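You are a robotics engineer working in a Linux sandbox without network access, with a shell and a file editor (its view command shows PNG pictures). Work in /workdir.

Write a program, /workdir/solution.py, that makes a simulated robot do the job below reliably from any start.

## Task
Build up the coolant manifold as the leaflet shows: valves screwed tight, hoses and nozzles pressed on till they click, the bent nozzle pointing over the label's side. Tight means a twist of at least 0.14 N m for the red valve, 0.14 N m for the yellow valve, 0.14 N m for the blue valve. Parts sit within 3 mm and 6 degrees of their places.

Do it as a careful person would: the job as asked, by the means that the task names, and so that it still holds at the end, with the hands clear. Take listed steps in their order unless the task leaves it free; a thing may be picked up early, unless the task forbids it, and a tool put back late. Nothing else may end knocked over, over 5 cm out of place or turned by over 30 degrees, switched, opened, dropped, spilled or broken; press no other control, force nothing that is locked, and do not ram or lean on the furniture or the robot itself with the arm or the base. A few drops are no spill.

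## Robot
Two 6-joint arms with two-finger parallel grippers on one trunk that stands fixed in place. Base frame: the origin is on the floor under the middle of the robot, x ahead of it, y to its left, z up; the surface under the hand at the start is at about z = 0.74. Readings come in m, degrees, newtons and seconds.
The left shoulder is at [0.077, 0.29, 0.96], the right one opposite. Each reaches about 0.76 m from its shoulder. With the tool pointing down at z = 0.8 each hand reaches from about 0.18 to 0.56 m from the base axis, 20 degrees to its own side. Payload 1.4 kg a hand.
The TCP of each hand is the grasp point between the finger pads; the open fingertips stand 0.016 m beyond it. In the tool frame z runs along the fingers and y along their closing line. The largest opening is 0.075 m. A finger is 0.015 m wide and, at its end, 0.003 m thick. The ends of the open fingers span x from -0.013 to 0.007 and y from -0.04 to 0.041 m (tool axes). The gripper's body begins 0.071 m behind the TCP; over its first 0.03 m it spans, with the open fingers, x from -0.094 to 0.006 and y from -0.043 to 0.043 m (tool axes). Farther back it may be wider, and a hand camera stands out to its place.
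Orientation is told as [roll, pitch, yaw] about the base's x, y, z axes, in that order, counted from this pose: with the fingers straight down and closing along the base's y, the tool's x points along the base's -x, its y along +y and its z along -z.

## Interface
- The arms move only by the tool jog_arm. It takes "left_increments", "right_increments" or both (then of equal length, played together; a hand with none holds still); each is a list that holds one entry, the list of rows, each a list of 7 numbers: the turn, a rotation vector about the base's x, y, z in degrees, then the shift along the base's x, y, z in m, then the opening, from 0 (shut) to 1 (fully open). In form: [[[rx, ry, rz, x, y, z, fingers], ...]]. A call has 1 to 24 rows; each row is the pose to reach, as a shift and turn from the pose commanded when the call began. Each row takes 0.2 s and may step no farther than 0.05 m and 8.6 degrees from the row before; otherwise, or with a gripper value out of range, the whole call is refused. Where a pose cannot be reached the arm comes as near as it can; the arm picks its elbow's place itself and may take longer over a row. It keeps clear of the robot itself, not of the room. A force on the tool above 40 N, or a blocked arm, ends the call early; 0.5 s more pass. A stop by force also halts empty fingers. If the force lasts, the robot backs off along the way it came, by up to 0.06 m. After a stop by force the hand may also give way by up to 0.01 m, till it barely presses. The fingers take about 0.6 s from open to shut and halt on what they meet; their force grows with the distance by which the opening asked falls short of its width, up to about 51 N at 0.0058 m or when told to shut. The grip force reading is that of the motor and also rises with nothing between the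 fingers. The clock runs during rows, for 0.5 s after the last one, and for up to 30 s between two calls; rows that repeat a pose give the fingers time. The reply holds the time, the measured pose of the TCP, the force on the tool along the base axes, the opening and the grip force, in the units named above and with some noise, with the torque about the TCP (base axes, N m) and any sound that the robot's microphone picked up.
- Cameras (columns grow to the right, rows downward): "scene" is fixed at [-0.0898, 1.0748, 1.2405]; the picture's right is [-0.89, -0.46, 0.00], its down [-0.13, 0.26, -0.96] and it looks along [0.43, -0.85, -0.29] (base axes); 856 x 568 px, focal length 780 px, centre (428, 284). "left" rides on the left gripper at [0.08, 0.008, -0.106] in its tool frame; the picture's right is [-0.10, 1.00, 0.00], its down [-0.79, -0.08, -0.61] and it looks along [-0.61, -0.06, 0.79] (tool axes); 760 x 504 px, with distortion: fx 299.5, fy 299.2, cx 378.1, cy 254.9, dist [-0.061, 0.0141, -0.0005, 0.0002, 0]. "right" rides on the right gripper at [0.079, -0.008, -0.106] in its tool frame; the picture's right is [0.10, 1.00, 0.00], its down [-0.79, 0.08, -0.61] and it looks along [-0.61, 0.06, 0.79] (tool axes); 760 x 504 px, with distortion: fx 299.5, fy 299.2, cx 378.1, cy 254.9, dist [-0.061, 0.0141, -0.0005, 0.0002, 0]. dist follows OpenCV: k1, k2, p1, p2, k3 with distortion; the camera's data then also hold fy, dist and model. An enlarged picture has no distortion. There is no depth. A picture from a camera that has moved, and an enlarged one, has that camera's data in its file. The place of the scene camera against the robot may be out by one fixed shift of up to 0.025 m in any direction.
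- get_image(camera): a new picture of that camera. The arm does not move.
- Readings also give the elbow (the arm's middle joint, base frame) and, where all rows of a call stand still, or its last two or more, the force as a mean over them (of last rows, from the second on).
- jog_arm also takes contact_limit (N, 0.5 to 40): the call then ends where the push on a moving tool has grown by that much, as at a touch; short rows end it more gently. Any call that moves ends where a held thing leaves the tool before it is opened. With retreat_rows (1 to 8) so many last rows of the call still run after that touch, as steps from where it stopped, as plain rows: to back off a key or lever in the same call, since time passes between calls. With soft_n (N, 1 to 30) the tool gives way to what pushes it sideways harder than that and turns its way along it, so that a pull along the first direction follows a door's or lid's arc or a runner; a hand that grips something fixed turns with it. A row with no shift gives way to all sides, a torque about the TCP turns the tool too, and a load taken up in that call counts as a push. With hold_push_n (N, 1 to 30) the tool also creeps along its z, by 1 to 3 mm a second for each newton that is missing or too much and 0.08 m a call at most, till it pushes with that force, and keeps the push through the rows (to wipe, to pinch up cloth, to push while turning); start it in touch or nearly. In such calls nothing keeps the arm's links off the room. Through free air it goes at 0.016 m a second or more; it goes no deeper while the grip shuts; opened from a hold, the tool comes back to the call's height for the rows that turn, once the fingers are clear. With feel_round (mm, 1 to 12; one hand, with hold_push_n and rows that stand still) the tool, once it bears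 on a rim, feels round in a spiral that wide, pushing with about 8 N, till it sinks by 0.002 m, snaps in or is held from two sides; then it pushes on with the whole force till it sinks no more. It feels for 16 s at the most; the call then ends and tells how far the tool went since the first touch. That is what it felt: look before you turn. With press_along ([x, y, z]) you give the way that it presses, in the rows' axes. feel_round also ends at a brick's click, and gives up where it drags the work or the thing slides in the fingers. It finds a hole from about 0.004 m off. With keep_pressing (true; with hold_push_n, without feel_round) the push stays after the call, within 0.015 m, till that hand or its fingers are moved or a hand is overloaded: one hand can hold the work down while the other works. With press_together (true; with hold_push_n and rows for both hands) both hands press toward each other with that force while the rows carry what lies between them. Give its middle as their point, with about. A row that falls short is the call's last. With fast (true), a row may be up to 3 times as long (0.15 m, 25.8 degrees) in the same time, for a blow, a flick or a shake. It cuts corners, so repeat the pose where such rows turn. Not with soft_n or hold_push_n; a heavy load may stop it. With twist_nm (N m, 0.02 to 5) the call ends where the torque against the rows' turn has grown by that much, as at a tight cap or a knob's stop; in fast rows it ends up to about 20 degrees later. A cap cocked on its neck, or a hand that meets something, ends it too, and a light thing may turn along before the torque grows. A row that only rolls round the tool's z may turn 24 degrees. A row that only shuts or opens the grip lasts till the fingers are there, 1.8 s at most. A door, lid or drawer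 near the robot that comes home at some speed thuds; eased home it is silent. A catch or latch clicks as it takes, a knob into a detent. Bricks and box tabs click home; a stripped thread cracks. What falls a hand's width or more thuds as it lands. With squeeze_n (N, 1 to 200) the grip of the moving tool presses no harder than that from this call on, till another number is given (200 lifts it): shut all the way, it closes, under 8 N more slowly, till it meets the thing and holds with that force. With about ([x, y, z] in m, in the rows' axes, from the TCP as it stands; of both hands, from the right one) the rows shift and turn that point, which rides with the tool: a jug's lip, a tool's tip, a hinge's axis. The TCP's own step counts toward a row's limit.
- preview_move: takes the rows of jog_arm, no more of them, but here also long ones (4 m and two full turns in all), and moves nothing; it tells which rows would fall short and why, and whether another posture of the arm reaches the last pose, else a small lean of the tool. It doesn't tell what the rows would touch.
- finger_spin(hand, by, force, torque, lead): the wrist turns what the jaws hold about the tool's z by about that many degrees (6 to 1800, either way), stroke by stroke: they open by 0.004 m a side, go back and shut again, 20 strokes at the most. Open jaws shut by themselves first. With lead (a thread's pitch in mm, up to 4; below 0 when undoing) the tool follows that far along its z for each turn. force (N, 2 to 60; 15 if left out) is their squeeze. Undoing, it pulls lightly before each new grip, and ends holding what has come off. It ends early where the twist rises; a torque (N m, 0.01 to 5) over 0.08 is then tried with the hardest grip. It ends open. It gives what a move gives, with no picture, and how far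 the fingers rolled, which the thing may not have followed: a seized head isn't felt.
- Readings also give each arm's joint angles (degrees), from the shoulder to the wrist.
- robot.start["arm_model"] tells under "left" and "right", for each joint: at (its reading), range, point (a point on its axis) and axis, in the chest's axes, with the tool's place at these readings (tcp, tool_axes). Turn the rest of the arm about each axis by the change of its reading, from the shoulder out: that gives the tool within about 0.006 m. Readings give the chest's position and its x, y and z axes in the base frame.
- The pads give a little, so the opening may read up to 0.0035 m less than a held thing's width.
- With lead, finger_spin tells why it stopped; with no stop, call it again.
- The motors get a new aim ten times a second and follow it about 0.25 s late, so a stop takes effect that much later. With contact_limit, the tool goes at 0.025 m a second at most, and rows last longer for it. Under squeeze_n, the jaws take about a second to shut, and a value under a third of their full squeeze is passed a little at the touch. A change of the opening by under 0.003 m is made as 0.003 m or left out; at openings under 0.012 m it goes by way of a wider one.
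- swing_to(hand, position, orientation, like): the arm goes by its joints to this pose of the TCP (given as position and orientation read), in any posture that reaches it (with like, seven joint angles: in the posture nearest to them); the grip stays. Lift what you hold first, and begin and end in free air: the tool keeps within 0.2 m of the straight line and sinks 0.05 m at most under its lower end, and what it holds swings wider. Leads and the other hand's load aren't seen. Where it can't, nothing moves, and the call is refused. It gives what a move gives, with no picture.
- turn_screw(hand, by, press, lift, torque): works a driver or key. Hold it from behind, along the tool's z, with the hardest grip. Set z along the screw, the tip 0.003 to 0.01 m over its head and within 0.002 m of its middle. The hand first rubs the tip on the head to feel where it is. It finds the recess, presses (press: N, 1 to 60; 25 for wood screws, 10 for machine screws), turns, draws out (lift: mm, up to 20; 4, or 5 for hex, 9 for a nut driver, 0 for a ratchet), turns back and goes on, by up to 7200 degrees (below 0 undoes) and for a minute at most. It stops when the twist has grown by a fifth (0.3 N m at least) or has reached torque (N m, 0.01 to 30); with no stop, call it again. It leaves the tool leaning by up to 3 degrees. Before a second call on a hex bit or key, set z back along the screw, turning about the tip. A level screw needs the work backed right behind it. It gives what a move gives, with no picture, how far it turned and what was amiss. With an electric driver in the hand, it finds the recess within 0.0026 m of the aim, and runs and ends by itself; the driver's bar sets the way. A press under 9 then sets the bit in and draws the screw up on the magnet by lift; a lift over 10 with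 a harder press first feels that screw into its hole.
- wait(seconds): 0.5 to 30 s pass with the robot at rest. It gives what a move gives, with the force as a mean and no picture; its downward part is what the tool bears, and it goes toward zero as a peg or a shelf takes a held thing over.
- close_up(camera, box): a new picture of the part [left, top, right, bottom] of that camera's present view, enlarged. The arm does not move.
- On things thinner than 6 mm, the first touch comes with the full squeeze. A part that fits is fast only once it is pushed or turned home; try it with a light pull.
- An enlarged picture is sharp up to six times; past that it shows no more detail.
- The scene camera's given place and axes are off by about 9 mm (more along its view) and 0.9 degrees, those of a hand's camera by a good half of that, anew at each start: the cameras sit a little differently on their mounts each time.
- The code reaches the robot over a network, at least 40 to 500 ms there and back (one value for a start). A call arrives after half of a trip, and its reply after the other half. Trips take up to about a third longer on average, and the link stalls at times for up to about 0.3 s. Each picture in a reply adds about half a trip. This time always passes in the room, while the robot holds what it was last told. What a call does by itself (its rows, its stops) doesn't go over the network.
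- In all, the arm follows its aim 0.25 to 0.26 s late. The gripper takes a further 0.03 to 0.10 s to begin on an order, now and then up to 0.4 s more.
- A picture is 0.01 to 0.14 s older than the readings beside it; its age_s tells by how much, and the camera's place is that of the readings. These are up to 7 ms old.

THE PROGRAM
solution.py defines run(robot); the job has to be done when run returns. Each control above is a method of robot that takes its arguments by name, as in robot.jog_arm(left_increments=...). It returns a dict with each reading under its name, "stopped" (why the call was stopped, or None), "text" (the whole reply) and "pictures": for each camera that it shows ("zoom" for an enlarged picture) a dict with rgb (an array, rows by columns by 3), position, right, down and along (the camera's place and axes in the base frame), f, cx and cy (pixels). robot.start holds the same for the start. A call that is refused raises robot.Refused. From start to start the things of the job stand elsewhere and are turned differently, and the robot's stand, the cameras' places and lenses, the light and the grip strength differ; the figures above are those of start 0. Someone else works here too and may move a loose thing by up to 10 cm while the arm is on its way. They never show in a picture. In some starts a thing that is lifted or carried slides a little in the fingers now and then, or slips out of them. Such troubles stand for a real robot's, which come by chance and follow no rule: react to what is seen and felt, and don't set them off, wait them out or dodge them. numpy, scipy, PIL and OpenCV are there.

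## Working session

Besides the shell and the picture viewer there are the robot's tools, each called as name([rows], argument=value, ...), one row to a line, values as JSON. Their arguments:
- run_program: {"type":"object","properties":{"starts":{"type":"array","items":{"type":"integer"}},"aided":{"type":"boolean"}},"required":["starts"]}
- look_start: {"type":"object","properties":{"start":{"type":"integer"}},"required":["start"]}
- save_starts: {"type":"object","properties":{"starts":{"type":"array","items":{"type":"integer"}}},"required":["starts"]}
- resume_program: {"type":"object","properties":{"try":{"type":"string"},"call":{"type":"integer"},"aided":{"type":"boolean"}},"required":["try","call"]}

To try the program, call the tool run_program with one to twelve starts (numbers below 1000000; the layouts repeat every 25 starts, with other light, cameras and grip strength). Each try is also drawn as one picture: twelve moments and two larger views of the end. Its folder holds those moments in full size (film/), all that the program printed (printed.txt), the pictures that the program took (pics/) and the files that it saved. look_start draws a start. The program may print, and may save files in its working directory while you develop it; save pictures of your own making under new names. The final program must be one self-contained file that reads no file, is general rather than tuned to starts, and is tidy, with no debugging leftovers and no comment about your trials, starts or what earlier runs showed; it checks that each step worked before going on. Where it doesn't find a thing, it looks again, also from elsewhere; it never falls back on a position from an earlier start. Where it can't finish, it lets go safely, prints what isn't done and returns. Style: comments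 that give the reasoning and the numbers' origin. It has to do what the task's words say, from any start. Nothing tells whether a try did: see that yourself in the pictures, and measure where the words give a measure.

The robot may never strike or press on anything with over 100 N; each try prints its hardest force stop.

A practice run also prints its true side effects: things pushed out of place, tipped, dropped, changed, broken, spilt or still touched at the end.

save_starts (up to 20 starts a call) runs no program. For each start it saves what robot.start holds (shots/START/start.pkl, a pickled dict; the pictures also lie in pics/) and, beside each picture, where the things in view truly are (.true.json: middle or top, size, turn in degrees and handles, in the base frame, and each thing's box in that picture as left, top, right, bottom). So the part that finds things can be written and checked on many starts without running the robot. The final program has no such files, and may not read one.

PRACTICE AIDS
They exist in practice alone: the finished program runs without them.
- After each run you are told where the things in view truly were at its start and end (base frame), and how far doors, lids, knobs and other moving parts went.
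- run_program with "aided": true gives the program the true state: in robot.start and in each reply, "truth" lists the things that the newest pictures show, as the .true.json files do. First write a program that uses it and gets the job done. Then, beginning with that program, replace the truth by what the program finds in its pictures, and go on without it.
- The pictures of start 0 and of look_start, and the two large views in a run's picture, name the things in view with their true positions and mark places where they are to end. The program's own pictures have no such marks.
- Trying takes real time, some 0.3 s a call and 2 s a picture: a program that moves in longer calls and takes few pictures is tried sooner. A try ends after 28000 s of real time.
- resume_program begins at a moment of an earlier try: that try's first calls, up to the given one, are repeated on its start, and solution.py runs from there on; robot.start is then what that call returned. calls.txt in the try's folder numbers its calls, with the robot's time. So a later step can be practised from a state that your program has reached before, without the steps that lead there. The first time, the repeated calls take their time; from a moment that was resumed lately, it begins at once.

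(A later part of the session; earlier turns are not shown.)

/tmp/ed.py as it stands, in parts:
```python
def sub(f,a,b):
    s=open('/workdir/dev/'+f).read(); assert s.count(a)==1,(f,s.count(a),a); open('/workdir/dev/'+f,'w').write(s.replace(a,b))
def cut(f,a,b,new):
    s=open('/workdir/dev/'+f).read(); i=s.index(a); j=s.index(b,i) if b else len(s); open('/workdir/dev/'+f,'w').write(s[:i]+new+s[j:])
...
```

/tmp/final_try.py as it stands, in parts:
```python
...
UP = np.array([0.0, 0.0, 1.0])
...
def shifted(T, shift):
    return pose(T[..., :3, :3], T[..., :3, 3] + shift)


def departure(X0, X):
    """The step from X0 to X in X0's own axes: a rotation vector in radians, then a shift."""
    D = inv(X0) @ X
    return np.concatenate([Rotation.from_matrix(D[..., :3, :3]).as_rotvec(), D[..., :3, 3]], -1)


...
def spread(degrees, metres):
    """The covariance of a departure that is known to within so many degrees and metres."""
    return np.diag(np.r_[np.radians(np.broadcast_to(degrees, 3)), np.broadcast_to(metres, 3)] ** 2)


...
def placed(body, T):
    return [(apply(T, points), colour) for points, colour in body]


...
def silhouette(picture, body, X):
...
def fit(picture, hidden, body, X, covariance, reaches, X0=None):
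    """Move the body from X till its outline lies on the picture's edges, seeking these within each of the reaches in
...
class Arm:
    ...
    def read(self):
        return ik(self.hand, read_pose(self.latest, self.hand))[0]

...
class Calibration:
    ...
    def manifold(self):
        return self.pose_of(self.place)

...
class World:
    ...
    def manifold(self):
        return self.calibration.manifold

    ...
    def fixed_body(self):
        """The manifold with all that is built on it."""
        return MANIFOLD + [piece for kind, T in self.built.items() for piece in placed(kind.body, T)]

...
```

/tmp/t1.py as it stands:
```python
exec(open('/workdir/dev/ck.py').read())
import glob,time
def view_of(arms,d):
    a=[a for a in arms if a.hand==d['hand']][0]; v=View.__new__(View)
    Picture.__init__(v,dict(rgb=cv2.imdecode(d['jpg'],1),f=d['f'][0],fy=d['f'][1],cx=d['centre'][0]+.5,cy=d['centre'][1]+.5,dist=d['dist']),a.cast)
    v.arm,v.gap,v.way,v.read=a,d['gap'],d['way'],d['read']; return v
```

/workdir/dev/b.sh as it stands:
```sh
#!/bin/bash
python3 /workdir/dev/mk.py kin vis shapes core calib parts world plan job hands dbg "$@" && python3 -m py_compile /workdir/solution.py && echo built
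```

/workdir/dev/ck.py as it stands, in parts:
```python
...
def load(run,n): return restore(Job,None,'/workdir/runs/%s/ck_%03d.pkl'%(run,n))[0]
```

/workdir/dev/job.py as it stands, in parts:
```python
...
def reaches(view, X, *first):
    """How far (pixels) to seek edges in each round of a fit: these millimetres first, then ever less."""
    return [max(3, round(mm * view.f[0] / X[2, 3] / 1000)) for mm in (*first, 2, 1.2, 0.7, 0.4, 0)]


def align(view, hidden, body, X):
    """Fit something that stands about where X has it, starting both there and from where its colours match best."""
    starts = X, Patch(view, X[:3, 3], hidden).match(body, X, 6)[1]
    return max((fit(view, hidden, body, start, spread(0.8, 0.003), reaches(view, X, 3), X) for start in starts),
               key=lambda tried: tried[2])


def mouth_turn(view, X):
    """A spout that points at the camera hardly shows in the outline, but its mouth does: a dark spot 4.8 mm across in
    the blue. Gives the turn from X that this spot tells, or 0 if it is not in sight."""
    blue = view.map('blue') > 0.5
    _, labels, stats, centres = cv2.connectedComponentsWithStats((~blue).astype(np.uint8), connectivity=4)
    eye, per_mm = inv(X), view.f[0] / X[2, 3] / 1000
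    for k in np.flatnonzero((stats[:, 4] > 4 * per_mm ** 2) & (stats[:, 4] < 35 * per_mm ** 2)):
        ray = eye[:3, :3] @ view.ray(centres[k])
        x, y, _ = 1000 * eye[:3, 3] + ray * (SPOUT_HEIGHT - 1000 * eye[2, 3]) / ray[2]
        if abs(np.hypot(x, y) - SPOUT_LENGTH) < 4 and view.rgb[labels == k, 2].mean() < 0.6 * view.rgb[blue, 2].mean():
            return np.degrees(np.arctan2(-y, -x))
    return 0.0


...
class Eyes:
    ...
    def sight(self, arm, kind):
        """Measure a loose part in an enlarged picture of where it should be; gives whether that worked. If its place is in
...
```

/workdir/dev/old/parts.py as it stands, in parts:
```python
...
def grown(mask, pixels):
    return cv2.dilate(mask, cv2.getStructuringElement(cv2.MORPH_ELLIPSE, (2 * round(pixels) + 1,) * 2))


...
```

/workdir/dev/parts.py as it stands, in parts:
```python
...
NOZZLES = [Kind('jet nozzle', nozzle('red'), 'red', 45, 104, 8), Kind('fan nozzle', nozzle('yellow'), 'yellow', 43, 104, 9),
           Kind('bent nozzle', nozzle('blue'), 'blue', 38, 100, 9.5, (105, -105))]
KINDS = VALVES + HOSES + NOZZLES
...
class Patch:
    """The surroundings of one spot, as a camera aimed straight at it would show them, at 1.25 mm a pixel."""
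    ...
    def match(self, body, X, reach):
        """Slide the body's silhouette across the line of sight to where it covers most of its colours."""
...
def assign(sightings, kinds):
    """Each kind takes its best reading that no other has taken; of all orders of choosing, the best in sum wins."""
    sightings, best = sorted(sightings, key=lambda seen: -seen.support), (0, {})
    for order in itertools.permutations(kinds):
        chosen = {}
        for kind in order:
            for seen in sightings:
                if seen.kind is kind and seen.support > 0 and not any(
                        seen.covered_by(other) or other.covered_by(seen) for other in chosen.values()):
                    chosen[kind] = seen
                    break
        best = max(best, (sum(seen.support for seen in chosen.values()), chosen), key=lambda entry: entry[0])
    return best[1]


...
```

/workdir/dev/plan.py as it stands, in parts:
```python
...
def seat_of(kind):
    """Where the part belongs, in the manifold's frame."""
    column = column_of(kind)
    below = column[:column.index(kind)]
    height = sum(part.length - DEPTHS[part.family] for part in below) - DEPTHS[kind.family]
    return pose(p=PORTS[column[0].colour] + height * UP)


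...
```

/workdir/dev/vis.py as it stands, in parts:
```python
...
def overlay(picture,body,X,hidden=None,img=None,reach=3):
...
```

```bash
cd /workdir/dev; cat > /tmp/e1.py <<'EOF'
exec(open('/tmp/ed.py').read())
cut('job.py','def align(','def mouth_turn', '''def align(view, hidden, body, X):
    """Fit something that stands about where X has it, starting both there and from where its colours match best. Before a
    grey wall colours tell nothing, so after a poor fit the starts are spread 4 mm apart across the line of sight."""
    def best_of(starts):
        return max((fit(view, hidden, body, start, spread(0.8, 0.003), reaches(view, X, 3), X) for start in starts),
                   key=lambda tried: tried[2])

    patch = Patch(view, X[:3, 3], hidden)
    best = best_of([X, patch.match(body, X, 6)[1]])
    if best[2] < 0.5:
        steps = itertools.product((-0.008, -0.004, 0, 0.004, 0.008), (-0.004, 0, 0.004))
        best = best_of([best[0]] + [shifted(X, patch.axes[:, :2] @ step) for step in steps])
    return best


''')
sub('parts.py','''"""Each kind takes its best reading that no other has taken; of all orders of choosing, the best in sum wins."""''',
'''"""Each kind takes its best reading that no other has taken. Of all orders of choosing, the best in the sum of squares
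    wins, so that one sure reading outweighs two doubtful ones."""''')
sub('parts.py','best = max(best, (sum(seen.support for seen in chosen.values()), chosen), key=lambda entry: entry[0])',
'best = max(best, (sum(seen.support ** 2 for seen in chosen.values()), chosen), key=lambda entry: entry[0])')
EOF
python3 /tmp/e1.py; ./b.sh y2
cat > /tmp/t12.py <<'EOF'
exec(open('/tmp/t1.py').read())
import re
cases=[('077_start1100',546,NOZZLES[0],[562,566,572,576,585,592]),('077_start1100',653,NOZZLES[1],[668,671,678]),('077_start1101',None,None,[480,484,489]),('070_start800',None,NOZZLES[0],[525,527,534,540,548]),('070_start800',None,NOZZLES[1],[614,618])]
for run,ck,kind,ns in cases:
    cks=sorted(int(re.findall(r'ck_(\d+)',f)[0]) for f in glob.glob('/workdir/runs/%s/ck_*.pkl'%run))
    ck=ck or max(c for c in cks if c<ns[0])
    try: J=load(run,ck)
    except Exception as e: print(run,'no load',e); continue
    kind=kind or [k for k in KINDS if k not in J.world.built][0]
    for n in ns:
        d=pickle.load(open('/workdir/runs/%s/d%03d_seat.pkl'%(run,n),'rb')); v=view_of(J.arms,d); v.arm.errors=d['errors']
        centre=seat_of(kind); body=placed([p for p in J.world.fixed_body() if p[1]],inv(centre))
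        X=inv(v.camera)@J.world.manifold@centre
        hid=grown(v.hidden|silhouette(v,kind.body,inv(v.camera)@shifted(J.world.manifold@centre,0.02*UP)),3)
        t=time.process_time(); X1,_,sh=align(v,hid,body,X)
        print(run,n,kind.name,round(sh,2),np.round(1000*departure(X,X1),1),round(time.process_time()-t,1))
        cv2.imwrite('/tmp/a%s_%d.jpg'%(run[-4:],n),overlay(v,body,X1,hid)[...,::-1])
EOF
python3 /tmp/t12.py
```

```text
built
077_start1100 562 jet nozzle 0.94 [ 3.7  3.6 -3.7 -3.2  5.2 -1.1] 0.5
077_start1100 566 jet nozzle 0.9 [ 7.   3.6  0.3 -3.3  5.8 -0.9] 0.5
077_start1100 572 jet nozzle 0.83 [10.   8.8 -3.5 -1.5  4.3 -1.6] 0.6
077_start1100 576 jet nozzle 0.88 [ 5.6  2.9 -4.2 -1.7  4.1 -0.5] 0.5
077_start1100 585 jet nozzle 0.8 [ 8.7  7.8 -4.4 -2.1  4.3 -1.9] 0.6
077_start1100 592 jet nozzle 0.68 [ 7.   5.  -2.3 -2.8  4.9 -0.8] 0.6
077_start1100 668 fan nozzle 0.92 [ 8.8 -3.1  4.  -1.2  7.  -1.6] 0.9
077_start1100 671 fan nozzle 0.91 [ 8.  -3.4  3.3 -1.3  7.  -1.8] 0.9
077_start1100 678 fan nozzle 0.87 [13.   2.4  3.7 -1.6  7.2 -2.8] 0.1
077_start1101 480 jet nozzle 0.88 [-2.9 14.   0.5  4.4  0.6 -0.9] 0.8
077_start1101 484 jet nozzle 0.76 [-3.6 11.6  0.6  4.4  0.9 -1.3] 0.8
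077_start1101 489 jet nozzle 0.8 [-6.4 12.5 -2.6  4.8  0.5 -1.7] 0.8
070_start800 525 jet nozzle 0.95 [ 3.9  2.9 -1.4 -3.3  5.2 -0.8] 0.5
070_start800 527 jet nozzle 0.95 [ 5.6  2.7 -2.1 -3.3  5.3 -1.3] 0.5
070_start800 534 jet nozzle 0.79 [ 8.1  8.5 -4.6 -2.5  4.5 -1.1] 0.5
070_start800 540 jet nozzle 0.95 [ 4.9  2.1 -2.3 -1.6  3.5 -0.4] 0.5
070_start800 548 jet nozzle 0.84 [ 9.6  5.9 -5.4 -2.5  4.6 -1.1] 0.5
070_start800 614 fan nozzle 0.93 [10.2 -5.8  4.3 -1.3  6.7 -0.9] 0.9
070_start800 618 fan nozzle 0.91 [10.3 -6.   3.4 -1.2  6.9 -1.1] 0.9
```

run_program(starts=[1220,1223,1202,1206,1207,1211,1215,1216])

```text
start 1220: the program ran to its end; ended at 1171 s after 633 calls; force stops 0; side effects: none; picture: runs/078_start1220/film.png
truly, at the start (base frame, m): red valve middle [0.491, 0.228, 0.753], turned 127.0 degrees; long jointed hose middle [0.554, -0.273, 0.798], turned -98.0 degrees; jet nozzle middle [0.481, -0.23, 0.748], turned 132.0 degrees; yellow valve middle [0.411, 0.07, 0.753], turned 125.0 degrees; short jointed hose middle [0.591, 0.044, 0.751], turned -114.0 degrees; fan nozzle middle [0.372, -0.058, 0.749], turned 68.0 degrees; blue valve middle [0.553, 0.275, 0.753], turned -33.0 degrees; medium jointed hose middle [0.619, -0.303, 0.751], turned -61.0 degrees; bent nozzle middle [0.41, -0.22, 0.749], turned -61.0 degrees; valve block middle [0.47, 0.33, 0.748], turned -90.0 degrees
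truly, at the end (base frame, m): red valve middle [0.48, 0.145, 0.804], turned -142.0 degrees; long jointed hose middle [0.48, 0.145, 0.868], turned -21.0 degrees; jet nozzle middle [0.48, 0.145, 0.924], turned -142.0 degrees; yellow valve middle [0.48, 0.07, 0.804], turned 138.0 degrees; short jointed hose middle [0.48, 0.07, 0.852], turned -128.0 degrees; fan nozzle middle [0.48, 0.07, 0.891], turned 90.0 degrees; blue valve middle [0.48, -0.005, 0.804], turned 162.0 degrees; medium jointed hose middle [0.48, -0.005, 0.86], turned 75.0 degrees; bent nozzle middle [0.475, -0.005, 0.905], turned -90.0 degrees; valve block middle [0.442, 0.347, 0.748], turned -108.0 degrees; scrap tray middle [0.46, 0.56, 0.754], turned -90.0 degrees; cone head middle [0.44, 0.72, 0.784], turned -90.0 degrees; hose board middle [0.562, -0.213, 0.751], turned -99.0 degrees
Trying again: the red valve is harder to take than it seemed.
Trying again: the bent nozzle sits oddly in the fingers.
All nine parts are fitted and checked.

start 1223: the program ran to its end; ended at 1244 s after 635 calls; force stops 0; side effects: none; picture: runs/078_start1223/film.png
truly, at the start (base frame, m): red valve middle [0.429, 0.174, 0.753], turned -73.0 degrees; long jointed hose middle [0.678, -0.088, 0.798], turned -107.0 degrees; jet nozzle middle [0.729, -0.234, 0.748], turned -63.0 degrees; yellow valve middle [0.565, 0.092, 0.753], turned -56.0 degrees; short jointed hose middle [0.553, 0.031, 0.751], turned -116.0 degrees; fan nozzle middle [0.372, -0.128, 0.749], turned -171.0 degrees; blue valve middle [0.325, 0.12, 0.753], turned -175.0 degrees; medium jointed hose middle [0.431, 0.087, 0.751], turned 71.0 degrees; bent nozzle middle [0.346, 0.026, 0.749], turned -86.0 degrees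; valve block middle [0.47, 0.43, 0.748], turned -90.0 degrees
truly, at the end (base frame, m): red valve middle [0.48, 0.245, 0.804], turned 179.0 degrees; long jointed hose middle [0.48, 0.245, 0.868], turned -38.0 degrees; jet nozzle middle [0.48, 0.245, 0.924], turned 96.0 degrees; yellow valve middle [0.48, 0.17, 0.804], turned -143.0 degrees; short jointed hose middle [0.48, 0.17, 0.852], turned 168.0 degrees; fan nozzle middle [0.48, 0.17, 0.891], turned 90.0 degrees; blue valve middle [0.48, 0.095, 0.804], turned 161.0 degrees; medium jointed hose middle [0.48, 0.095, 0.86], turned 169.0 degrees; bent nozzle middle [0.474, 0.095, 0.905], turned -91.0 degrees; valve block middle [0.47, 0.43, 0.748], turned -90.0 degrees; scrap tray middle [0.46, 0.66, 0.754], turned -90.0 degrees
Trying again: the bent nozzle sits oddly in the fingers.
All nine parts are fitted and checked.

start 1202: the program ran to its end; ended at 1183 s after 660 calls; force stops 0; side effects: none; picture: runs/078_start1202/film.png
truly, at the start (base frame, m): red valve middle [0.33, 0.248, 0.753], turned 64.0 degrees; long jointed hose middle [0.644, -0.34, 0.798], turned -63.0 degrees; jet nozzle middle [0.451, -0.064, 0.748], turned 175.0 degrees; yellow valve middle [0.446, 0.356, 0.753], turned -123.0 degrees; short jointed hose middle [0.454, -0.282, 0.751], turned 132.0 degrees; fan nozzle middle [0.476, -0.393, 0.749], turned -67.0 degrees; blue valve middle [0.467, 0.045, 0.753], turned -65.0 degrees; medium jointed hose middle [0.656, -0.103, 0.751], turned 66.0 degrees; bent nozzle middle [0.451, 0.141, 0.749], turned -104.0 degrees; valve block middle [0.52, 0.28, 0.748], turned -90.0 degrees; hose board middle [0.617, -0.286, 0.751], turned -63.0 degrees;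 leaflet middle [0.721, 0.229, 0.873], turned -84.0 degrees
truly, at the end (base frame, m): red valve middle [0.53, 0.095, 0.804], turned 126.0 degrees; long jointed hose middle [0.53, 0.095, 0.868], turned 14.0 degrees; jet nozzle middle [0.53, 0.095, 0.924], turned -154.0 degrees; yellow valve middle [0.53, 0.02, 0.804], turned 157.0 degrees; short jointed hose middle [0.53, 0.02, 0.852], turned -153.0 degrees; fan nozzle middle [0.53, 0.02, 0.891], turned 91.0 degrees; blue valve middle [0.53, -0.055, 0.804], turned 130.0 degrees; medium jointed hose middle [0.53, -0.055, 0.86], turned 16.0 degrees; bent nozzle middle [0.525, -0.055, 0.905], turned -92.0 degrees; scrap tray middle [0.51, 0.51, 0.754], turned -90.0 degrees; cone head middle [0.49, 0.67, 0.784], turned -90.0 degrees; valve block middle [0.52, 0.28, 0.748], turned -90.0 degrees
Trying again: the fan nozzle cannot be seen from here.
All nine parts are fitted and checked.

start 1206: the program ran to its end; ended at 1307 s after 627 calls; force stops 0; side effects: none; picture: runs/078_start1206/film.png
truly, at the start (base frame, m): red valve middle [0.54, 0.26, 0.753], turned -166.0 degrees; long jointed hose middle [0.527, -0.283, 0.798], turned -95.0 degrees; jet nozzle middle [0.614, -0.023, 0.748], turned -141.0 degrees; yellow valve middle [0.389, -0.044, 0.753], turned 142.0 degrees; short jointed hose middle [0.424, -0.338, 0.751], turned 25.0 degrees; fan nozzle middle [0.636, -0.191, 0.749], turned -39.0 degrees; blue valve middle [0.335, 0.366, 0.753], turned 140.0 degrees; medium jointed hose middle [0.387, -0.204, 0.751], turned -18.0 degrees; bent nozzle middle [0.553, 0.032, 0.749], turned 30.0 degrees; valve block middle [0.47, 0.28, 0.748], turned -90.0 degrees; hose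 board middle [0.531, -0.223, 0.751], turned -95.0 degrees
truly, at the end (base frame, m): red valve middle [0.48, 0.095, 0.804], turned 140.0 degrees; long jointed hose middle [0.48, 0.095, 0.868], turned -14.0 degrees; jet nozzle middle [0.48, 0.095, 0.924], turned -152.0 degrees; yellow valve middle [0.48, 0.02, 0.804], turned 94.0 degrees; short jointed hose middle [0.48, 0.02, 0.852], turned -152.0 degrees; fan nozzle middle [0.48, 0.02, 0.891], turned 90.0 degrees; blue valve middle [0.48, -0.055, 0.804], turned 151.0 degrees; medium jointed hose middle [0.48, -0.055, 0.86], turned -151.0 degrees; bent nozzle middle [0.475, -0.055, 0.905], turned -90.0 degrees; scrap tray middle [0.46, 0.51, 0.754], turned -90.0 degrees; valve block middle [0.47, 0.28, 0.748], turned -90.0 degrees; hose board middle [0.531, -0.223, 0.751], turned -95.0 degrees
All nine parts are fitted and checked.

start 1207: the program ran to its end; ended at 1208 s after 617 calls; force stops 0; side effects: none; picture: runs/078_start1207/film.png
truly, at the start (base frame, m): red valve middle [0.568, 0.348, 0.753], turned -77.0 degrees; long jointed hose middle [0.612, -0.334, 0.798], turned -103.0 degrees; jet nozzle middle [0.577, 0.049, 0.748], turned -10.0 degrees; yellow valve middle [0.392, 0.02, 0.753], turned 118.0 degrees; short jointed hose middle [0.401, -0.033, 0.751], turned -48.0 degrees; fan nozzle middle [0.447, -0.226, 0.749], turned 90.0 degrees; blue valve middle [0.472, 0.12, 0.753], turned 25.0 degrees; medium jointed hose middle [0.434, -0.446, 0.751], turned -7.0 degrees; bent nozzle middle [0.372, -0.328, 0.749], turned 33.0 degrees; valve block middle [0.47, 0.23, 0.748], turned -90.0 degrees; scrap tray middle [0.46, 0.46, 0.754], turned -90.0 degrees
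truly, at the end (base frame, m): red valve middle [0.48, 0.045, 0.804], turned -105.0 degrees; long jointed hose middle [0.48, 0.045, 0.868], turned -96.0 degrees; jet nozzle middle [0.48, 0.045, 0.924], turned 160.0 degrees; yellow valve middle [0.48, -0.03, 0.804], turned 154.0 degrees; short jointed hose middle [0.48, -0.03, 0.852], turned -139.0 degrees; fan nozzle middle [0.48, -0.03, 0.891], turned 90.0 degrees; blue valve middle [0.48, -0.105, 0.804], turned -166.0 degrees; medium jointed hose middle [0.48, -0.105, 0.86], turned -157.0 degrees; bent nozzle middle [0.475, -0.105, 0.905], turned -92.0 degrees; scrap tray middle [0.46, 0.46, 0.754], turned -90.0 degrees; valve block middle [0.47, 0.23, 0.748], turned -90.0 degrees
All nine parts are fitted and checked.

start 1211: the program ran to its end; ended at 1178 s after 645 calls; force stops 0; side effects: none; picture: runs/078_start1211/film.png
truly, at the start (base frame, m): red valve middle [0.402, 0.259, 0.753], turned 76.0 degrees; long jointed hose middle [0.56, -0.505, 0.798], turned -58.0 degrees; jet nozzle middle [0.42, -0.053, 0.748], turned 58.0 degrees; yellow valve middle [0.559, 0.09, 0.753], turned -78.0 degrees; short jointed hose middle [0.364, -0.287, 0.751], turned 119.0 degrees; fan nozzle middle [0.276, -0.499, 0.749], turned 144.0 degrees; blue valve middle [0.62, 0.157, 0.753], turned 64.0 degrees; medium jointed hose middle [0.557, -0.264, 0.751], turned 159.0 degrees; bent nozzle middle [0.363, -0.192, 0.749], turned 76.0 degrees; valve block middle [0.47, 0.13, 0.748], turned -90.0 degrees; scrap tray middle [0.46, 0.36, 0.754], turned -90.0 degrees
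truly, at the end (base frame, m): red valve middle [0.48, -0.055, 0.804], turned 105.0 degrees; long jointed hose middle [0.48, -0.055, 0.868], turned 21.0 degrees; jet nozzle middle [0.48, -0.055, 0.924], turned 160.0 degrees; yellow valve middle [0.48, -0.13, 0.804], turned 161.0 degrees; short jointed hose middle [0.48, -0.13, 0.852], turned -161.0 degrees; fan nozzle middle [0.48, -0.13, 0.891], turned 90.0 degrees; blue valve middle [0.48, -0.205, 0.804], turned 116.0 degrees; medium jointed hose middle [0.48, -0.205, 0.86], turned -172.0 degrees; bent nozzle middle [0.475, -0.205, 0.905], turned -91.0 degrees; cone head middle [0.44, 0.52, 0.784], turned -90.0 degrees; scrap tray middle [0.46, 0.36, 0.754], turned -90.0 degrees; hose board middle [0.528, -0.454, 0.751], turned -57.0 degrees; rusty bearing middle [0.54, 0.53, 0.746], turned -90.0 degrees
Trying again: the blue valve is not in the fingers.
Trying again: the medium hose is not in the fingers.
Trying again: the fan nozzle is not in the fingers.
Trying again: the bent nozzle is not in the fingers.
All nine parts are fitted and checked.

start 1215: the program ran to its end; ended at 1311 s after 641 calls; force stops 0; side effects: none; picture: runs/078_start1215/film.png
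truly, at the start (base frame, m): red valve middle [0.315, 0.238, 0.753], turned -141.0 degrees; long jointed hose middle [0.611, -0.342, 0.798], turned -84.0 degrees; jet nozzle middle [0.457, -0.326, 0.748], turned -74.0 degrees; yellow valve middle [0.595, -0.128, 0.753], turned 143.0 degrees; short jointed hose middle [0.579, -0.04, 0.751], turned -22.0 degrees; fan nozzle middle [0.58, -0.418, 0.749], turned -97.0 degrees; blue valve middle [0.379, 0.098, 0.753], turned 34.0 degrees; medium jointed hose middle [0.383, -0.063, 0.751], turned 127.0 degrees; bent nozzle middle [0.617, 0.058, 0.749], turned -59.0 degrees; valve block middle [0.47, 0.23, 0.748], turned -90.0 degrees; hose board middle [0.604, -0.282, 0.751], turned -84.0 degrees
truly, at the end (base frame, m): red valve middle [0.48, 0.045, 0.804], turned 162.0 degrees; long jointed hose middle [0.48, 0.045, 0.868], turned 15.0 degrees; jet nozzle middle [0.48, 0.045, 0.924], turned -143.0 degrees; yellow valve middle [0.48, -0.03, 0.804], turned -162.0 degrees; short jointed hose middle [0.48, -0.03, 0.852], turned -158.0 degrees; fan nozzle middle [0.48, -0.03, 0.891], turned 91.0 degrees; blue valve middle [0.48, -0.105, 0.804], turned 151.0 degrees; medium jointed hose middle [0.48, -0.105, 0.86], turned -152.0 degrees; bent nozzle middle [0.474, -0.105, 0.905], turned -90.0 degrees; scrap tray middle [0.46, 0.46, 0.754], turned -90.0 degrees; cone head middle [0.44, 0.62, 0.784], turned -90.0 degrees; valve block middle [0.47, 0.23, 0.748], turned -90.0 degrees; rusty bearing middle [0.54, 0.63, 0.746], turned -90.0 degrees
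All nine parts are fitted and checked.

start 1216: the program ran to its end; ended at 2408 s after 1872 calls; force stops 0; side effects: none; picture: runs/078_start1216/film.png
truly, at the start (base frame, m): red valve middle [0.602, 0.193, 0.753], turned -12.0 degrees; long jointed hose middle [0.585, -0.388, 0.798], turned -63.0 degrees; jet nozzle middle [0.28, -0.21, 0.748], turned -166.0 degrees; yellow valve middle [0.591, 0.286, 0.753], turned -22.0 degrees; short jointed hose middle [0.41, -0.182, 0.751], turned -65.0 degrees; fan nozzle middle [0.59, -0.165, 0.749], turned -53.0 degrees; blue valve middle [0.38, 0.101, 0.753], turned 119.0 degrees; medium jointed hose middle [0.723, -0.359, 0.751], turned 43.0 degrees; bent nozzle middle [0.42, -0.42, 0.749], turned 117.0 degrees; scrap tray middle [0.51, 0.46, 0.754], turned -90.0 degrees; hose board middle [0.558, -0.335, 0.751], turned -63.0 degrees; cone head middle [0.49, 0.62, 0.784], turned -90.0 degrees; valve block middle [0.52, 0.23, 0.748], turned -90.0 degrees; rusty bearing middle [0.59, 0.63, 0.746], turned -90.0 degrees
truly, at the end (base frame, m): red valve middle [0.53, 0.045, 0.804], turned -112.0 degrees; long jointed hose middle [0.53, 0.045, 0.868], turned -22.0 degrees; jet nozzle middle [0.53, 0.045, 0.924], turned 141.0 degrees; yellow valve middle [0.53, -0.03, 0.804], turned 117.0 degrees; short jointed hose middle [0.53, -0.03, 0.852], turned -148.0 degrees; fan nozzle middle [0.531, -0.03, 0.891], turned 137.0 degrees; blue valve middle [0.53, -0.105, 0.804], turned -166.0 degrees; medium jointed hose middle [0.53, -0.105, 0.86], turned -128.0 degrees; bent nozzle middle [0.42, -0.42, 0.749], turned 117.0 degrees; scrap tray middle [0.51, 0.46, 0.754], turned -90.0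 degrees; cone head middle [0.49, 0.62, 0.784], turned -90.0 degrees; hose board middle [0.557, -0.334, 0.751], turned -63.0 degrees; valve block middle [0.52, 0.23, 0.748], turned -90.0 degrees; rusty bearing middle [0.59, 0.63, 0.746], turned -90.0 degrees
Trying again: the fan nozzle does not come to sit and point right.
Trying again: the fan nozzle does not come to sit and point right.
Trying again: the fan nozzle does not come to sit and point right.
Trying again: the fan nozzle does not come to sit and point right.
Trying again: the fan nozzle does not come to sit and point right.
Trying again: the fan nozzle does not come to sit and point right.
Trying again: the fan nozzle does not come to sit and point right.
Trying again: the fan nozzle does not come to sit and point right.
Trying again: the fan nozzle does not come to sit and point right.
Trying again: the fan nozzle does not come to sit and point right.
Trying again: the fan nozzle does not come to sit and point right.
Trying again: the fan nozzle does not come to sit and point right.
Trying again: the fan nozzle does not come to sit and point right.
Trying again: the fan nozzle does not come to sit and point right.
Trying again: the fan nozzle does not come to sit and point right.
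Trying again: the fan nozzle does not come to sit and point right.
Trying again: the fan nozzle does not come to sit and point right.
Trying again: the fan nozzle does not come to sit and point right.
Trying again: the fan nozzle does not come to sit and point right.
Trying again: the fan nozzle does not come to sit and point right.
Trying again: the fan nozzle does not come to sit and point right.
Trying again: the fan nozzle does not come to sit and point right.
Trying again: the fan nozzle does not come to sit and point right.
Trying again: the fan nozzle does not come to sit and point right.
Trying again: the fan nozzle does not come to sit and point right.
Trying again: the fan nozzle does not come to sit and point right.
Trying again: the fan nozzle does not come to sit and point right.
Trying again: the fan nozzle does not come to sit and point right.
Not done: the fan nozzle, the bent nozzle.
```

```bash
cd /workdir/runs/078_start1216; grep -n "fan" out.txt | head -12; n=$(grep -n "next fan" out.txt | head -1 | cut -d: -f1); sed -n "$n,+150p" out.txt | cut -c1-190
```

```text
296:[497 943s] next fan nozzle None 15
297:[497 943s] aside fan nozzle 1.9 7.2
298:[499 950s] sight fan nozzle True [0.76 0.95 1.  ] [ 1.6 -0.4 -0.9] tilt 104 z 746.6
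299:[499 950s] pick fan nozzle right cost 1.7 gap 0.036 slant 6 lean 65 skew 0 q [ 10.  55.  82.   9. -22. -20.]
305:[510 966s] lay fan nozzle [ 390.  -240.   748.6] heading 120 q [ 21.  27. 133.   5.  37.  76.]
307:[517 980s] next fan nozzle 6.8 27
308:[520 988s] sight fan nozzle True [0.85 0.99 1.  ] [-0.  -1.1  2. ] tilt 105 z 751.0
309:[520 988s] pick fan nozzle right cost 6.9 gap 0.036 slant -6 lean 80 skew 0 q [ 27.  32. 132.   9.  24. -96.]
314:[528 998s] held fan nozzle 0.97 [-1.   1.4  0.8 -0.8  2.  -0.2] gap 0.0211
315:[528 998s] put fan nozzle [0.89] [40.]
317:[531 1006s] held fan nozzle 0.97 [-0.5  0.   0.   0.1 -0.  -0. ] gap 0.0211
320:[533 1007s] held fan nozzle 0.93 [-0.1  0.   0.  -0.1 -0.  -0. ] gap 0.0211
[497 943s] next fan nozzle None 15
[497 943s] aside fan nozzle 1.9 7.2
[499 950s] sight fan nozzle True [0.76 0.95 1.  ] [ 1.6 -0.4 -0.9] tilt 104 z 746.6
[499 950s] pick fan nozzle right cost 1.7 gap 0.036 slant 6 lean 65 skew 0 q [ 10.  55.  82.   9. -22. -20.]
[500 952s] travel missed [ 0.05 -0.68 -0.07 -0.07  0.23  0.21] [ 2.2  0.8 -0.7]
[505 958s]   down [-1.   0.4 -1.3]  [-1.5  0.   1.6]
[506 960s]   down [ 1.3 -0.   0.8]  [-2.  -1.1  0.6]
[508 962s]   down [2.6 0.3 1.3]  [-1.8  0.9  0.8]
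[509 964s]   shut 0.0211 0.022 [2.8 0.3 1.3] [-1.7 -0.5  0.2]
[510 966s] lay fan nozzle [ 390.  -240.   748.6] heading 120 q [ 21.  27. 133.   5.  37.  76.]
[514 977s]   laid [-1.1  0.   0.6] [ 0.1 -0.1  0.3]
[517 980s] next fan nozzle 6.8 27
[520 988s] sight fan nozzle True [0.85 0.99 1.  ] [-0.  -1.1  2. ] tilt 105 z 751.0
[520 988s] pick fan nozzle right cost 6.9 gap 0.036 slant -6 lean 80 skew 0 q [ 27.  32. 132.   9.  24. -96.]
[522 991s]   down [ 0.5  0.1 -0.7]  [-0.6  0.8  1. ]
[523 993s]   down [-1.  -0.3  0.2]  [-0.1  0.2  0.6]
[525 995s]   down [ 0.8  0.5 -0.5]  [0.5 0.4 0.9]
[526 996s]   shut 0.0211 0.022 [ 0.9  0.2 -0.5] [-0.3  0.7  1.1]
[528 998s] held fan nozzle 0.97 [-1.   1.4  0.8 -0.8  2.  -0.2] gap 0.0211
[528 998s] put fan nozzle [0.89] [40.]
[530 1006s]   at 24 [ 0.2   0.4  25.76] [-0.2  0.5  0.1] 
[531 1006s] held fan nozzle 0.97 [-0.5  0.   0.   0.1 -0.  -0. ] gap 0.0211
[531 1006s]   seat 0.94 [ 4.7 14.5  2.6  1.1  1.9 -0.7]
[532 1007s]   at 16 [-1.34 -0.02 16.6 ] [-0.1  0.6  0.7] 
[533 1007s] held fan nozzle 0.93 [-0.1  0.   0.  -0.1 -0.  -0. ] gap 0.0211
[533 1007s]   seat 0.94 [-0.5  1.8  0.8 -0.1 -0.2  0. ]
[534 1009s]   at 14 [-0.83 -0.11 13.57] [-0.4 -0.1  1.4] 
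[535 1010s]   at 9 [-1.09  0.1   9.08] [ 0.  -0.6  1. ] 
[536 1011s]   at 5 [0.45 0.49 7.81] [-0.6 -0.5  1.3] 
[537 1011s]   seat 0.94 [ 1.  -0.5 -4.2 -0.8 -0.2 -0.2]
[537 1011s]   in? [1.27 0.66 8.  ]
[538 1014s]   pressed 14 [-0.62 -1.31 -4.44] [1.8 1.8 1.4]  0.0211
[539 1017s]   pressed 18 [-0.5  -2.38 -9.74] [ 3.4  1.7 -0.3] click 0.0211
[541 1019s] above fan nozzle right 60.0 -30.0 -30.0 40.0
[544 1026s]   seat 0.97 [ 0.7  1.   1.1 -0.1  0.   0.1]
[544 1026s] gauge [0.98 0.84 1.  ] [-0.7  0.5  0.1] [0.  0.1 0. ] tilt 1.3 turn 41.1
[548 1031s]   seat 0.91 [-0.2  1.3 -0.7  0.1 -0.  -0. ]
[548 1031s] gauge [0.83 0.43 1.  ] [-0.4  0.1 -0.1] [-0.1 -0.1 -0. ] tilt 1.9 turn 41.0
[552 1036s]   shut 0.0207 turn 0.0 [0.3  0.2  1.85]
[555 1039s]   seat 0.9 [ 2.3 -3.   1.3 -0.2  0.   0.1]
[555 1039s] gauge [0.84 0.41 1.  ] [-0.8  0.4 -0. ] [-0.  -0.   0.1] tilt 1.5 turn 41.1
[555 1039s] above fan nozzle right 60.0 -30.0 -30.0 40.0
[557 1040s]   seat 0.91 [ 0.5  0.8  0.7 -0.   0.   0. ]
[557 1040s] gauge [0.85 0.4  1.  ] [-0.3  0.1 -0. ] [-0. -0.  0.] tilt 1.6 turn 40.9
[561 1046s]   shut 0.0211 turn 0.0 [-0.34  0.52 -1.43]
[564 1048s]   seat 0.94 [ 2.2 -2.1 -5.8  1.  -0.6  0. ]
[564 1048s] gauge [0.77 0.4  1.  ] [-0.7  0.3 -0.1] [-0.   0.   0.1] tilt 0.8 turn 41.2
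[564 1048s] above fan nozzle right 60.0 -30.0 -30.0 40.0
[566 1050s]   seat 0.92 [ 0.   0.5 -0.3  0.  -0.   0. ]
[566 1050s] gauge [0.71 0.44 1.  ] [-0.3  0.1 -0.2] [-0.  -0.1 -0.2] tilt 1.0 turn 41.4
[570 1056s]   shut 0.0211 turn 0.0 [ 0.93  0.39 -1.59]
[573 1058s]   seat 0.92 [ 0.6 -1.4 -1.1  0.2 -0.2 -0. ]
[573 1058s] gauge [0.79 0.34 1.  ] [-0.3  0.2  0.1] [0.  0.  0.1] tilt 0.3 turn 41.1
[573 1058s] above fan nozzle right 60.0 -30.0 -30.0 40.0
[575 1060s]   seat 0.93 [ 0.3 -0.3 -4.3  0.7 -0.4 -0. ]
[575 1060s] gauge [0.79 0.35 1.  ] [-0.7  0.4  0.1] [0.  0.  0.2] tilt 0.6 turn 41.3
[577 1063s]   shut 0.0211 turn 0.0 [ 0.22  0.04 -0.26]
[580 1065s]   seat 0.92 [ 0.3 -0.8  0.  -0.  -0.   0. ]
[580 1065s] gauge [0.78 0.37 1.  ] [-0.7  0.4  0.1] [-0.   0.   0.2] tilt 1.3 turn 41.4
[580 1065s] above fan nozzle right 60.0 -30.0 -30.0 40.0
[582 1067s]   seat 0.91 [ 0.4  0.6  0.1  0.  -0.   0. ]
[582 1067s] gauge [0.86 0.37 1.  ] [-0.4  0.3  0.1] [0.  0.  0.2] tilt 1.4 turn 41.3
[584 1070s]   shut 0.0207 turn 0.0 [ 0.73  0.2  -0.4 ]
[587 1072s]   seat 0.92 [-0.4  0.9 -1.3  0.2 -0.1 -0. ]
[587 1072s] gauge [0.73 0.36 1.  ] [-0.5  0.4  0. ] [0.  0.1 0.1] tilt 0.5 turn 41.6
[587 1072s] above fan nozzle right 60.0 -30.0 -30.0 40.0
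[589 1074s]   seat 0.94 [ 0.1 -0.1 -2.4  0.4 -0.2 -0. ]
[589 1074s] gauge [0.79 0.35 1.  ] [-0.6  0.4  0.2] [0.  0.1 0.3] tilt 0.7 turn 41.4
[591 1077s]   shut 0.0211 turn 0.0 [-0.09  0.5   0.16]
[594 1079s]   seat 0.92 [-0.5  0.8 -1.8  0.3 -0.1 -0. ]
[594 1079s] gauge [0.72 0.4  1.  ] [-0.5  0.3  0. ] [0.  0.  0.1] tilt 0.4 turn 41.7
[594 1079s] TROUBLE the fan nozzle does not come to sit and point right
[594 1079s] above fan nozzle right 60.0 -30.0 -30.0 40.0
[596 1081s]   seat 0.93 [ 0.2  2.5 -1.8  0.4 -0.2 -0. ]
[596 1081s] gauge [0.83 0.39 1.  ] [-0.4  0.3  0.2] [0.  0.1 0.3] tilt 0.3 turn 41.3
[600 1086s]   shut 0.0207 turn 0.0 [ 0.82 -0.22  0.69]
[603 1088s]   seat 0.92 [-0.7 -0.3 -1.4  0.2 -0.1 -0.1]
[603 1088s] gauge [0.72 0.39 1.  ] [-0.3  0.2  0. ] [0.  0.  0.1] tilt 0.3 turn 41.9
[603 1088s] above fan nozzle right 60.0 -30.0 -30.0 40.0
[605 1090s]   seat 0.9 [0.5 1.4 0.2 0.  0.  0. ]
[605 1090s] gauge [0.8  0.38 1.  ] [-0.6  0.4  0.1] [0.  0.1 0.2] tilt 1.1 turn 41.8
[609 1096s]   shut 0.0211 turn 0.0 [ 0.13  0.1  -0.88]
[612 1098s]   seat 0.93 [-0.4 -0.8 -2.8  0.4 -0.2 -0.1]
[612 1098s] gauge [0.77 0.36 1.  ] [-0.6  0.4  0.1] [0.  0.1 0.2] tilt 0.4 turn 41.8
[612 1098s] above fan nozzle right 60.0 -30.0 -30.0 40.0
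[614 1100s]   seat 0.91 [ 0.   0.4 -0.2  0.1 -0.   0. ]
[614 1100s] gauge [0.71 0.39 1.  ] [-0.3  0.1 -0.1] [-0.  -0.  -0.1] tilt 0.6 turn 42.0
[618 1105s]   shut 0.0207 turn 0.0 [0.22 0.23 2.71]
[621 1107s]   seat 0.89 [ 0.7 -1.5 -2.4  0.4 -0.3 -0. ]
[621 1107s] gauge [0.83 0.39 1.  ] [-0.7  0.4  0.2] [0.  0.1 0.3] tilt 1.0 turn 41.7
[621 1107s] above fan nozzle right 60.0 -30.0 -30.0 40.0
[623 1109s]   seat 0.94 [ 0.3  0.9 -0.7  0.1 -0.1  0. ]
[623 1109s] gauge [0.79 0.35 1.  ] [-0.5  0.3  0.2] [0.  0.1 0.2] tilt 1.4 turn 41.8
[625 1112s]   shut 0.0207 turn 0.0 [ 0.8  -0.01 -0.47]
[628 1114s]   seat 0.93 [-0.7 -0.4 -2.2  0.3 -0.2 -0.1]
[628 1114s] gauge [0.78 0.37 1.  ] [-0.7  0.4  0.2] [0.  0.1 0.3] tilt 0.4 turn 42.0
[628 1114s] above fan nozzle right 60.0 -30.0 -30.0 40.0
[630 1116s]   seat 0.9 [ 0.2  0.3  0.3 -0.   0.   0. ]
[630 1116s] gauge [0.79 0.39 1.  ] [-0.4  0.3  0.2] [0.  0.1 0.2] tilt 1.0 turn 41.9
[634 1122s]   shut 0.0207 turn 0.0 [0.41 0.09 0.96]
[637 1124s]   seat 0.92 [-0.8 -0.7 -1.1  0.1 -0.1 -0.1]
[637 1124s] gauge [0.78 0.37 1.  ] [-0.5  0.3  0.2] [0.  0.  0.3] tilt 1.2 turn 42.0
[637 1124s] above fan nozzle right 60.0 -30.0 -30.0 40.0
[639 1126s]   seat 0.9 [ 0.2  0.2  0.1  0.  -0.   0. ]
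[639 1126s] gauge [0.79 0.37 1.  ] [-0.5  0.3  0.2] [0.  0.1 0.3] tilt 1.4 turn 42.1
[641 1129s]   shut 0.0207 turn 0.0 [0.08 0.16 1.05]
[644 1131s]   seat 0.9 [-0.  -1.2 -0.3  0.  -0.  -0. ]
[644 1131s] gauge [0.79 0.39 1.  ] [-0.5  0.3  0.2] [0.  0.  0.3] tilt 1.2 turn 42.1
[644 1131s] TROUBLE the fan nozzle does not come to sit and point right
[644 1131s] above fan nozzle right 60.0 -30.0 -30.0 40.0
[646 1133s]   seat 0.96 [0.3 2.6 0.3 0.  0.  0. ]
[646 1133s] gauge [0.83 0.36 1.  ] [-0.3  0.2  0.2] [0.  0.  0.2] tilt 1.1 turn 41.9
[648 1136s]   shut 0.0207 turn 0.0 [-0.3  -0.05  1.02]
[651 1138s]   seat 0.9 [-0.3 -1.3 -0.8  0.1 -0.  -0.1]
[651 1138s] gauge [0.8  0.37 1.  ] [-0.5  0.3  0.2] [0.  0.  0.3] tilt 1.2 turn 42.2
[651 1138s] above fan nozzle right 60.0 -30.0 -30.0 40.0
[653 1140s]   seat 0.9 [-0.  -0.2  0.   0.  -0.  -0. ]
[653 1140s] gauge [0.78 0.37 1.  ] [-0.4  0.2  0.2] [0.  0.  0.3] tilt 1.5 turn 42.2
[655 1143s]   shut 0.0211 turn 0.0 [-0.56  0.84 -0.73]
[658 1145s]   seat 0.93 [-1.2  0.3 -2.6  0.4 -0.2 -0.1]
[658 1145s] gauge [0.78 0.37 1.  ] [-0.6  0.4  0.2] [0.  0.1 0.3] tilt 0.4 turn 42.5
[658 1145s] above fan nozzle right 60.0 -30.0 -30.0 40.0
[660 1147s]   seat 0.92 [ 0.   0.2 -0.3  0.  -0.   0. ]
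[660 1147s] gauge [0.74 0.39 1.  ] [-0.6  0.4  0.2] [0.  0.1 0.3] tilt 0.9 turn 42.6
[661 1149s]   shut 0.0207 turn 0.0 [-0.66  0.53 -0.46]
[664 1151s]   seat 0.92 [-0.9  2.9 -1.6  0.2 -0.1 -0.1]
[664 1151s] gauge [0.81 0.35 1.  ] [-0.5  0.4  0.2] [0.  0.1 0.3] tilt 1.1 turn 42.8
[664 1151s] above fan nozzle right 35.0 -25.0 -25.0 95.0
[666 1154s]   seat 0.93 [-0.4  0.2 -0.3  0.   0.   0. ]
[666 1154s] gauge [0.92 0.58 1.  ] [-0.3  0.2  0.2] [0.  0.1 0.1] tilt 1.2 turn 43.3
[667 1156s]   shut 0.0211 turn 0.0 [ 0.32 -0.08  0.63]
[670 1158s]   seat 0.93 [-1.7  1.1  0.6 -0.   0.1 -0. ]
[670 1158s] gauge [0.96 0.56 1.  ] [-0.3  0.2  0.1] [ 0.   0.1 -0. ] tilt 0.5 turn 43.0
[670 1158s] above fan nozzle right 35.0 -25.0 -25.0 95.0
[672 1160s]   seat 0.94 [ 0.6  1.7 -0.4  0.2 -0.1 -0.1]
[672 1160s] gauge [0.97 0.55 1.  ] [-0.5  0.3  0.2] [0.  0.1 0. ] tilt 0.5 turn 42.9
[675 1164s]   shut 0.0211 turn 0.0 [-0.37  0.22  0.34]
[678 1166s]   seat 0.94 [-1.1  0.7 -0.   0.   0.  -0. ]
[678 1166s] gauge [0.94 0.59 1.  ] [-0.2  0.2  0. ] [ 0.   0.1 -0.1] tilt 0.3 turn 43.1
[678 1166s] above fan nozzle right 35.0 -25.0 -25.0 95.0
[680 1168s]   seat 0.95 [-0.6 -0.3 -4.2  0.7 -0.3 -0.4]
[680 1168s] gauge [0.94 0.6  1.  ] [-0.6  0.4  0.3] [0.  0.1 0.1] tilt 0.3 turn 43.3
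[684 1174s]   shut 0.0211 turn 0.0 [ 1.32 -0.58  2.22]
[687 1176s]   seat 0.93 [-0.7  0.7  0.8 -0.   0.  -0. ]
[687 1176s] gauge [0.95 0.58 1.  ] [-0.2  0.1  0. ] [ 0.   0.1 -0. ] tilt 0.3 turn 43.0
[687 1176s] TROUBLE the fan nozzle does not come to sit and point right
[687 1176s] above fan nozzle right 35.0 -25.0 -25.0 95.0
[689 1178s]   seat 0.92 [ 1.1  2.6 -0.7  0.2 -0.1 -0.1]
[689 1178s] gauge [0.96 0.62 1.  ] [-0.5  0.3  0.2] [0.  0.1 0.1] tilt 0.4 turn 43.1
[690 1180s]   shut 0.0211 turn 0.0 [-0.37  0.3  -0.37]
[693 1182s]   seat 0.93 [-1.7  1.4 -0.2  0.1 -0.  -0.1]
```

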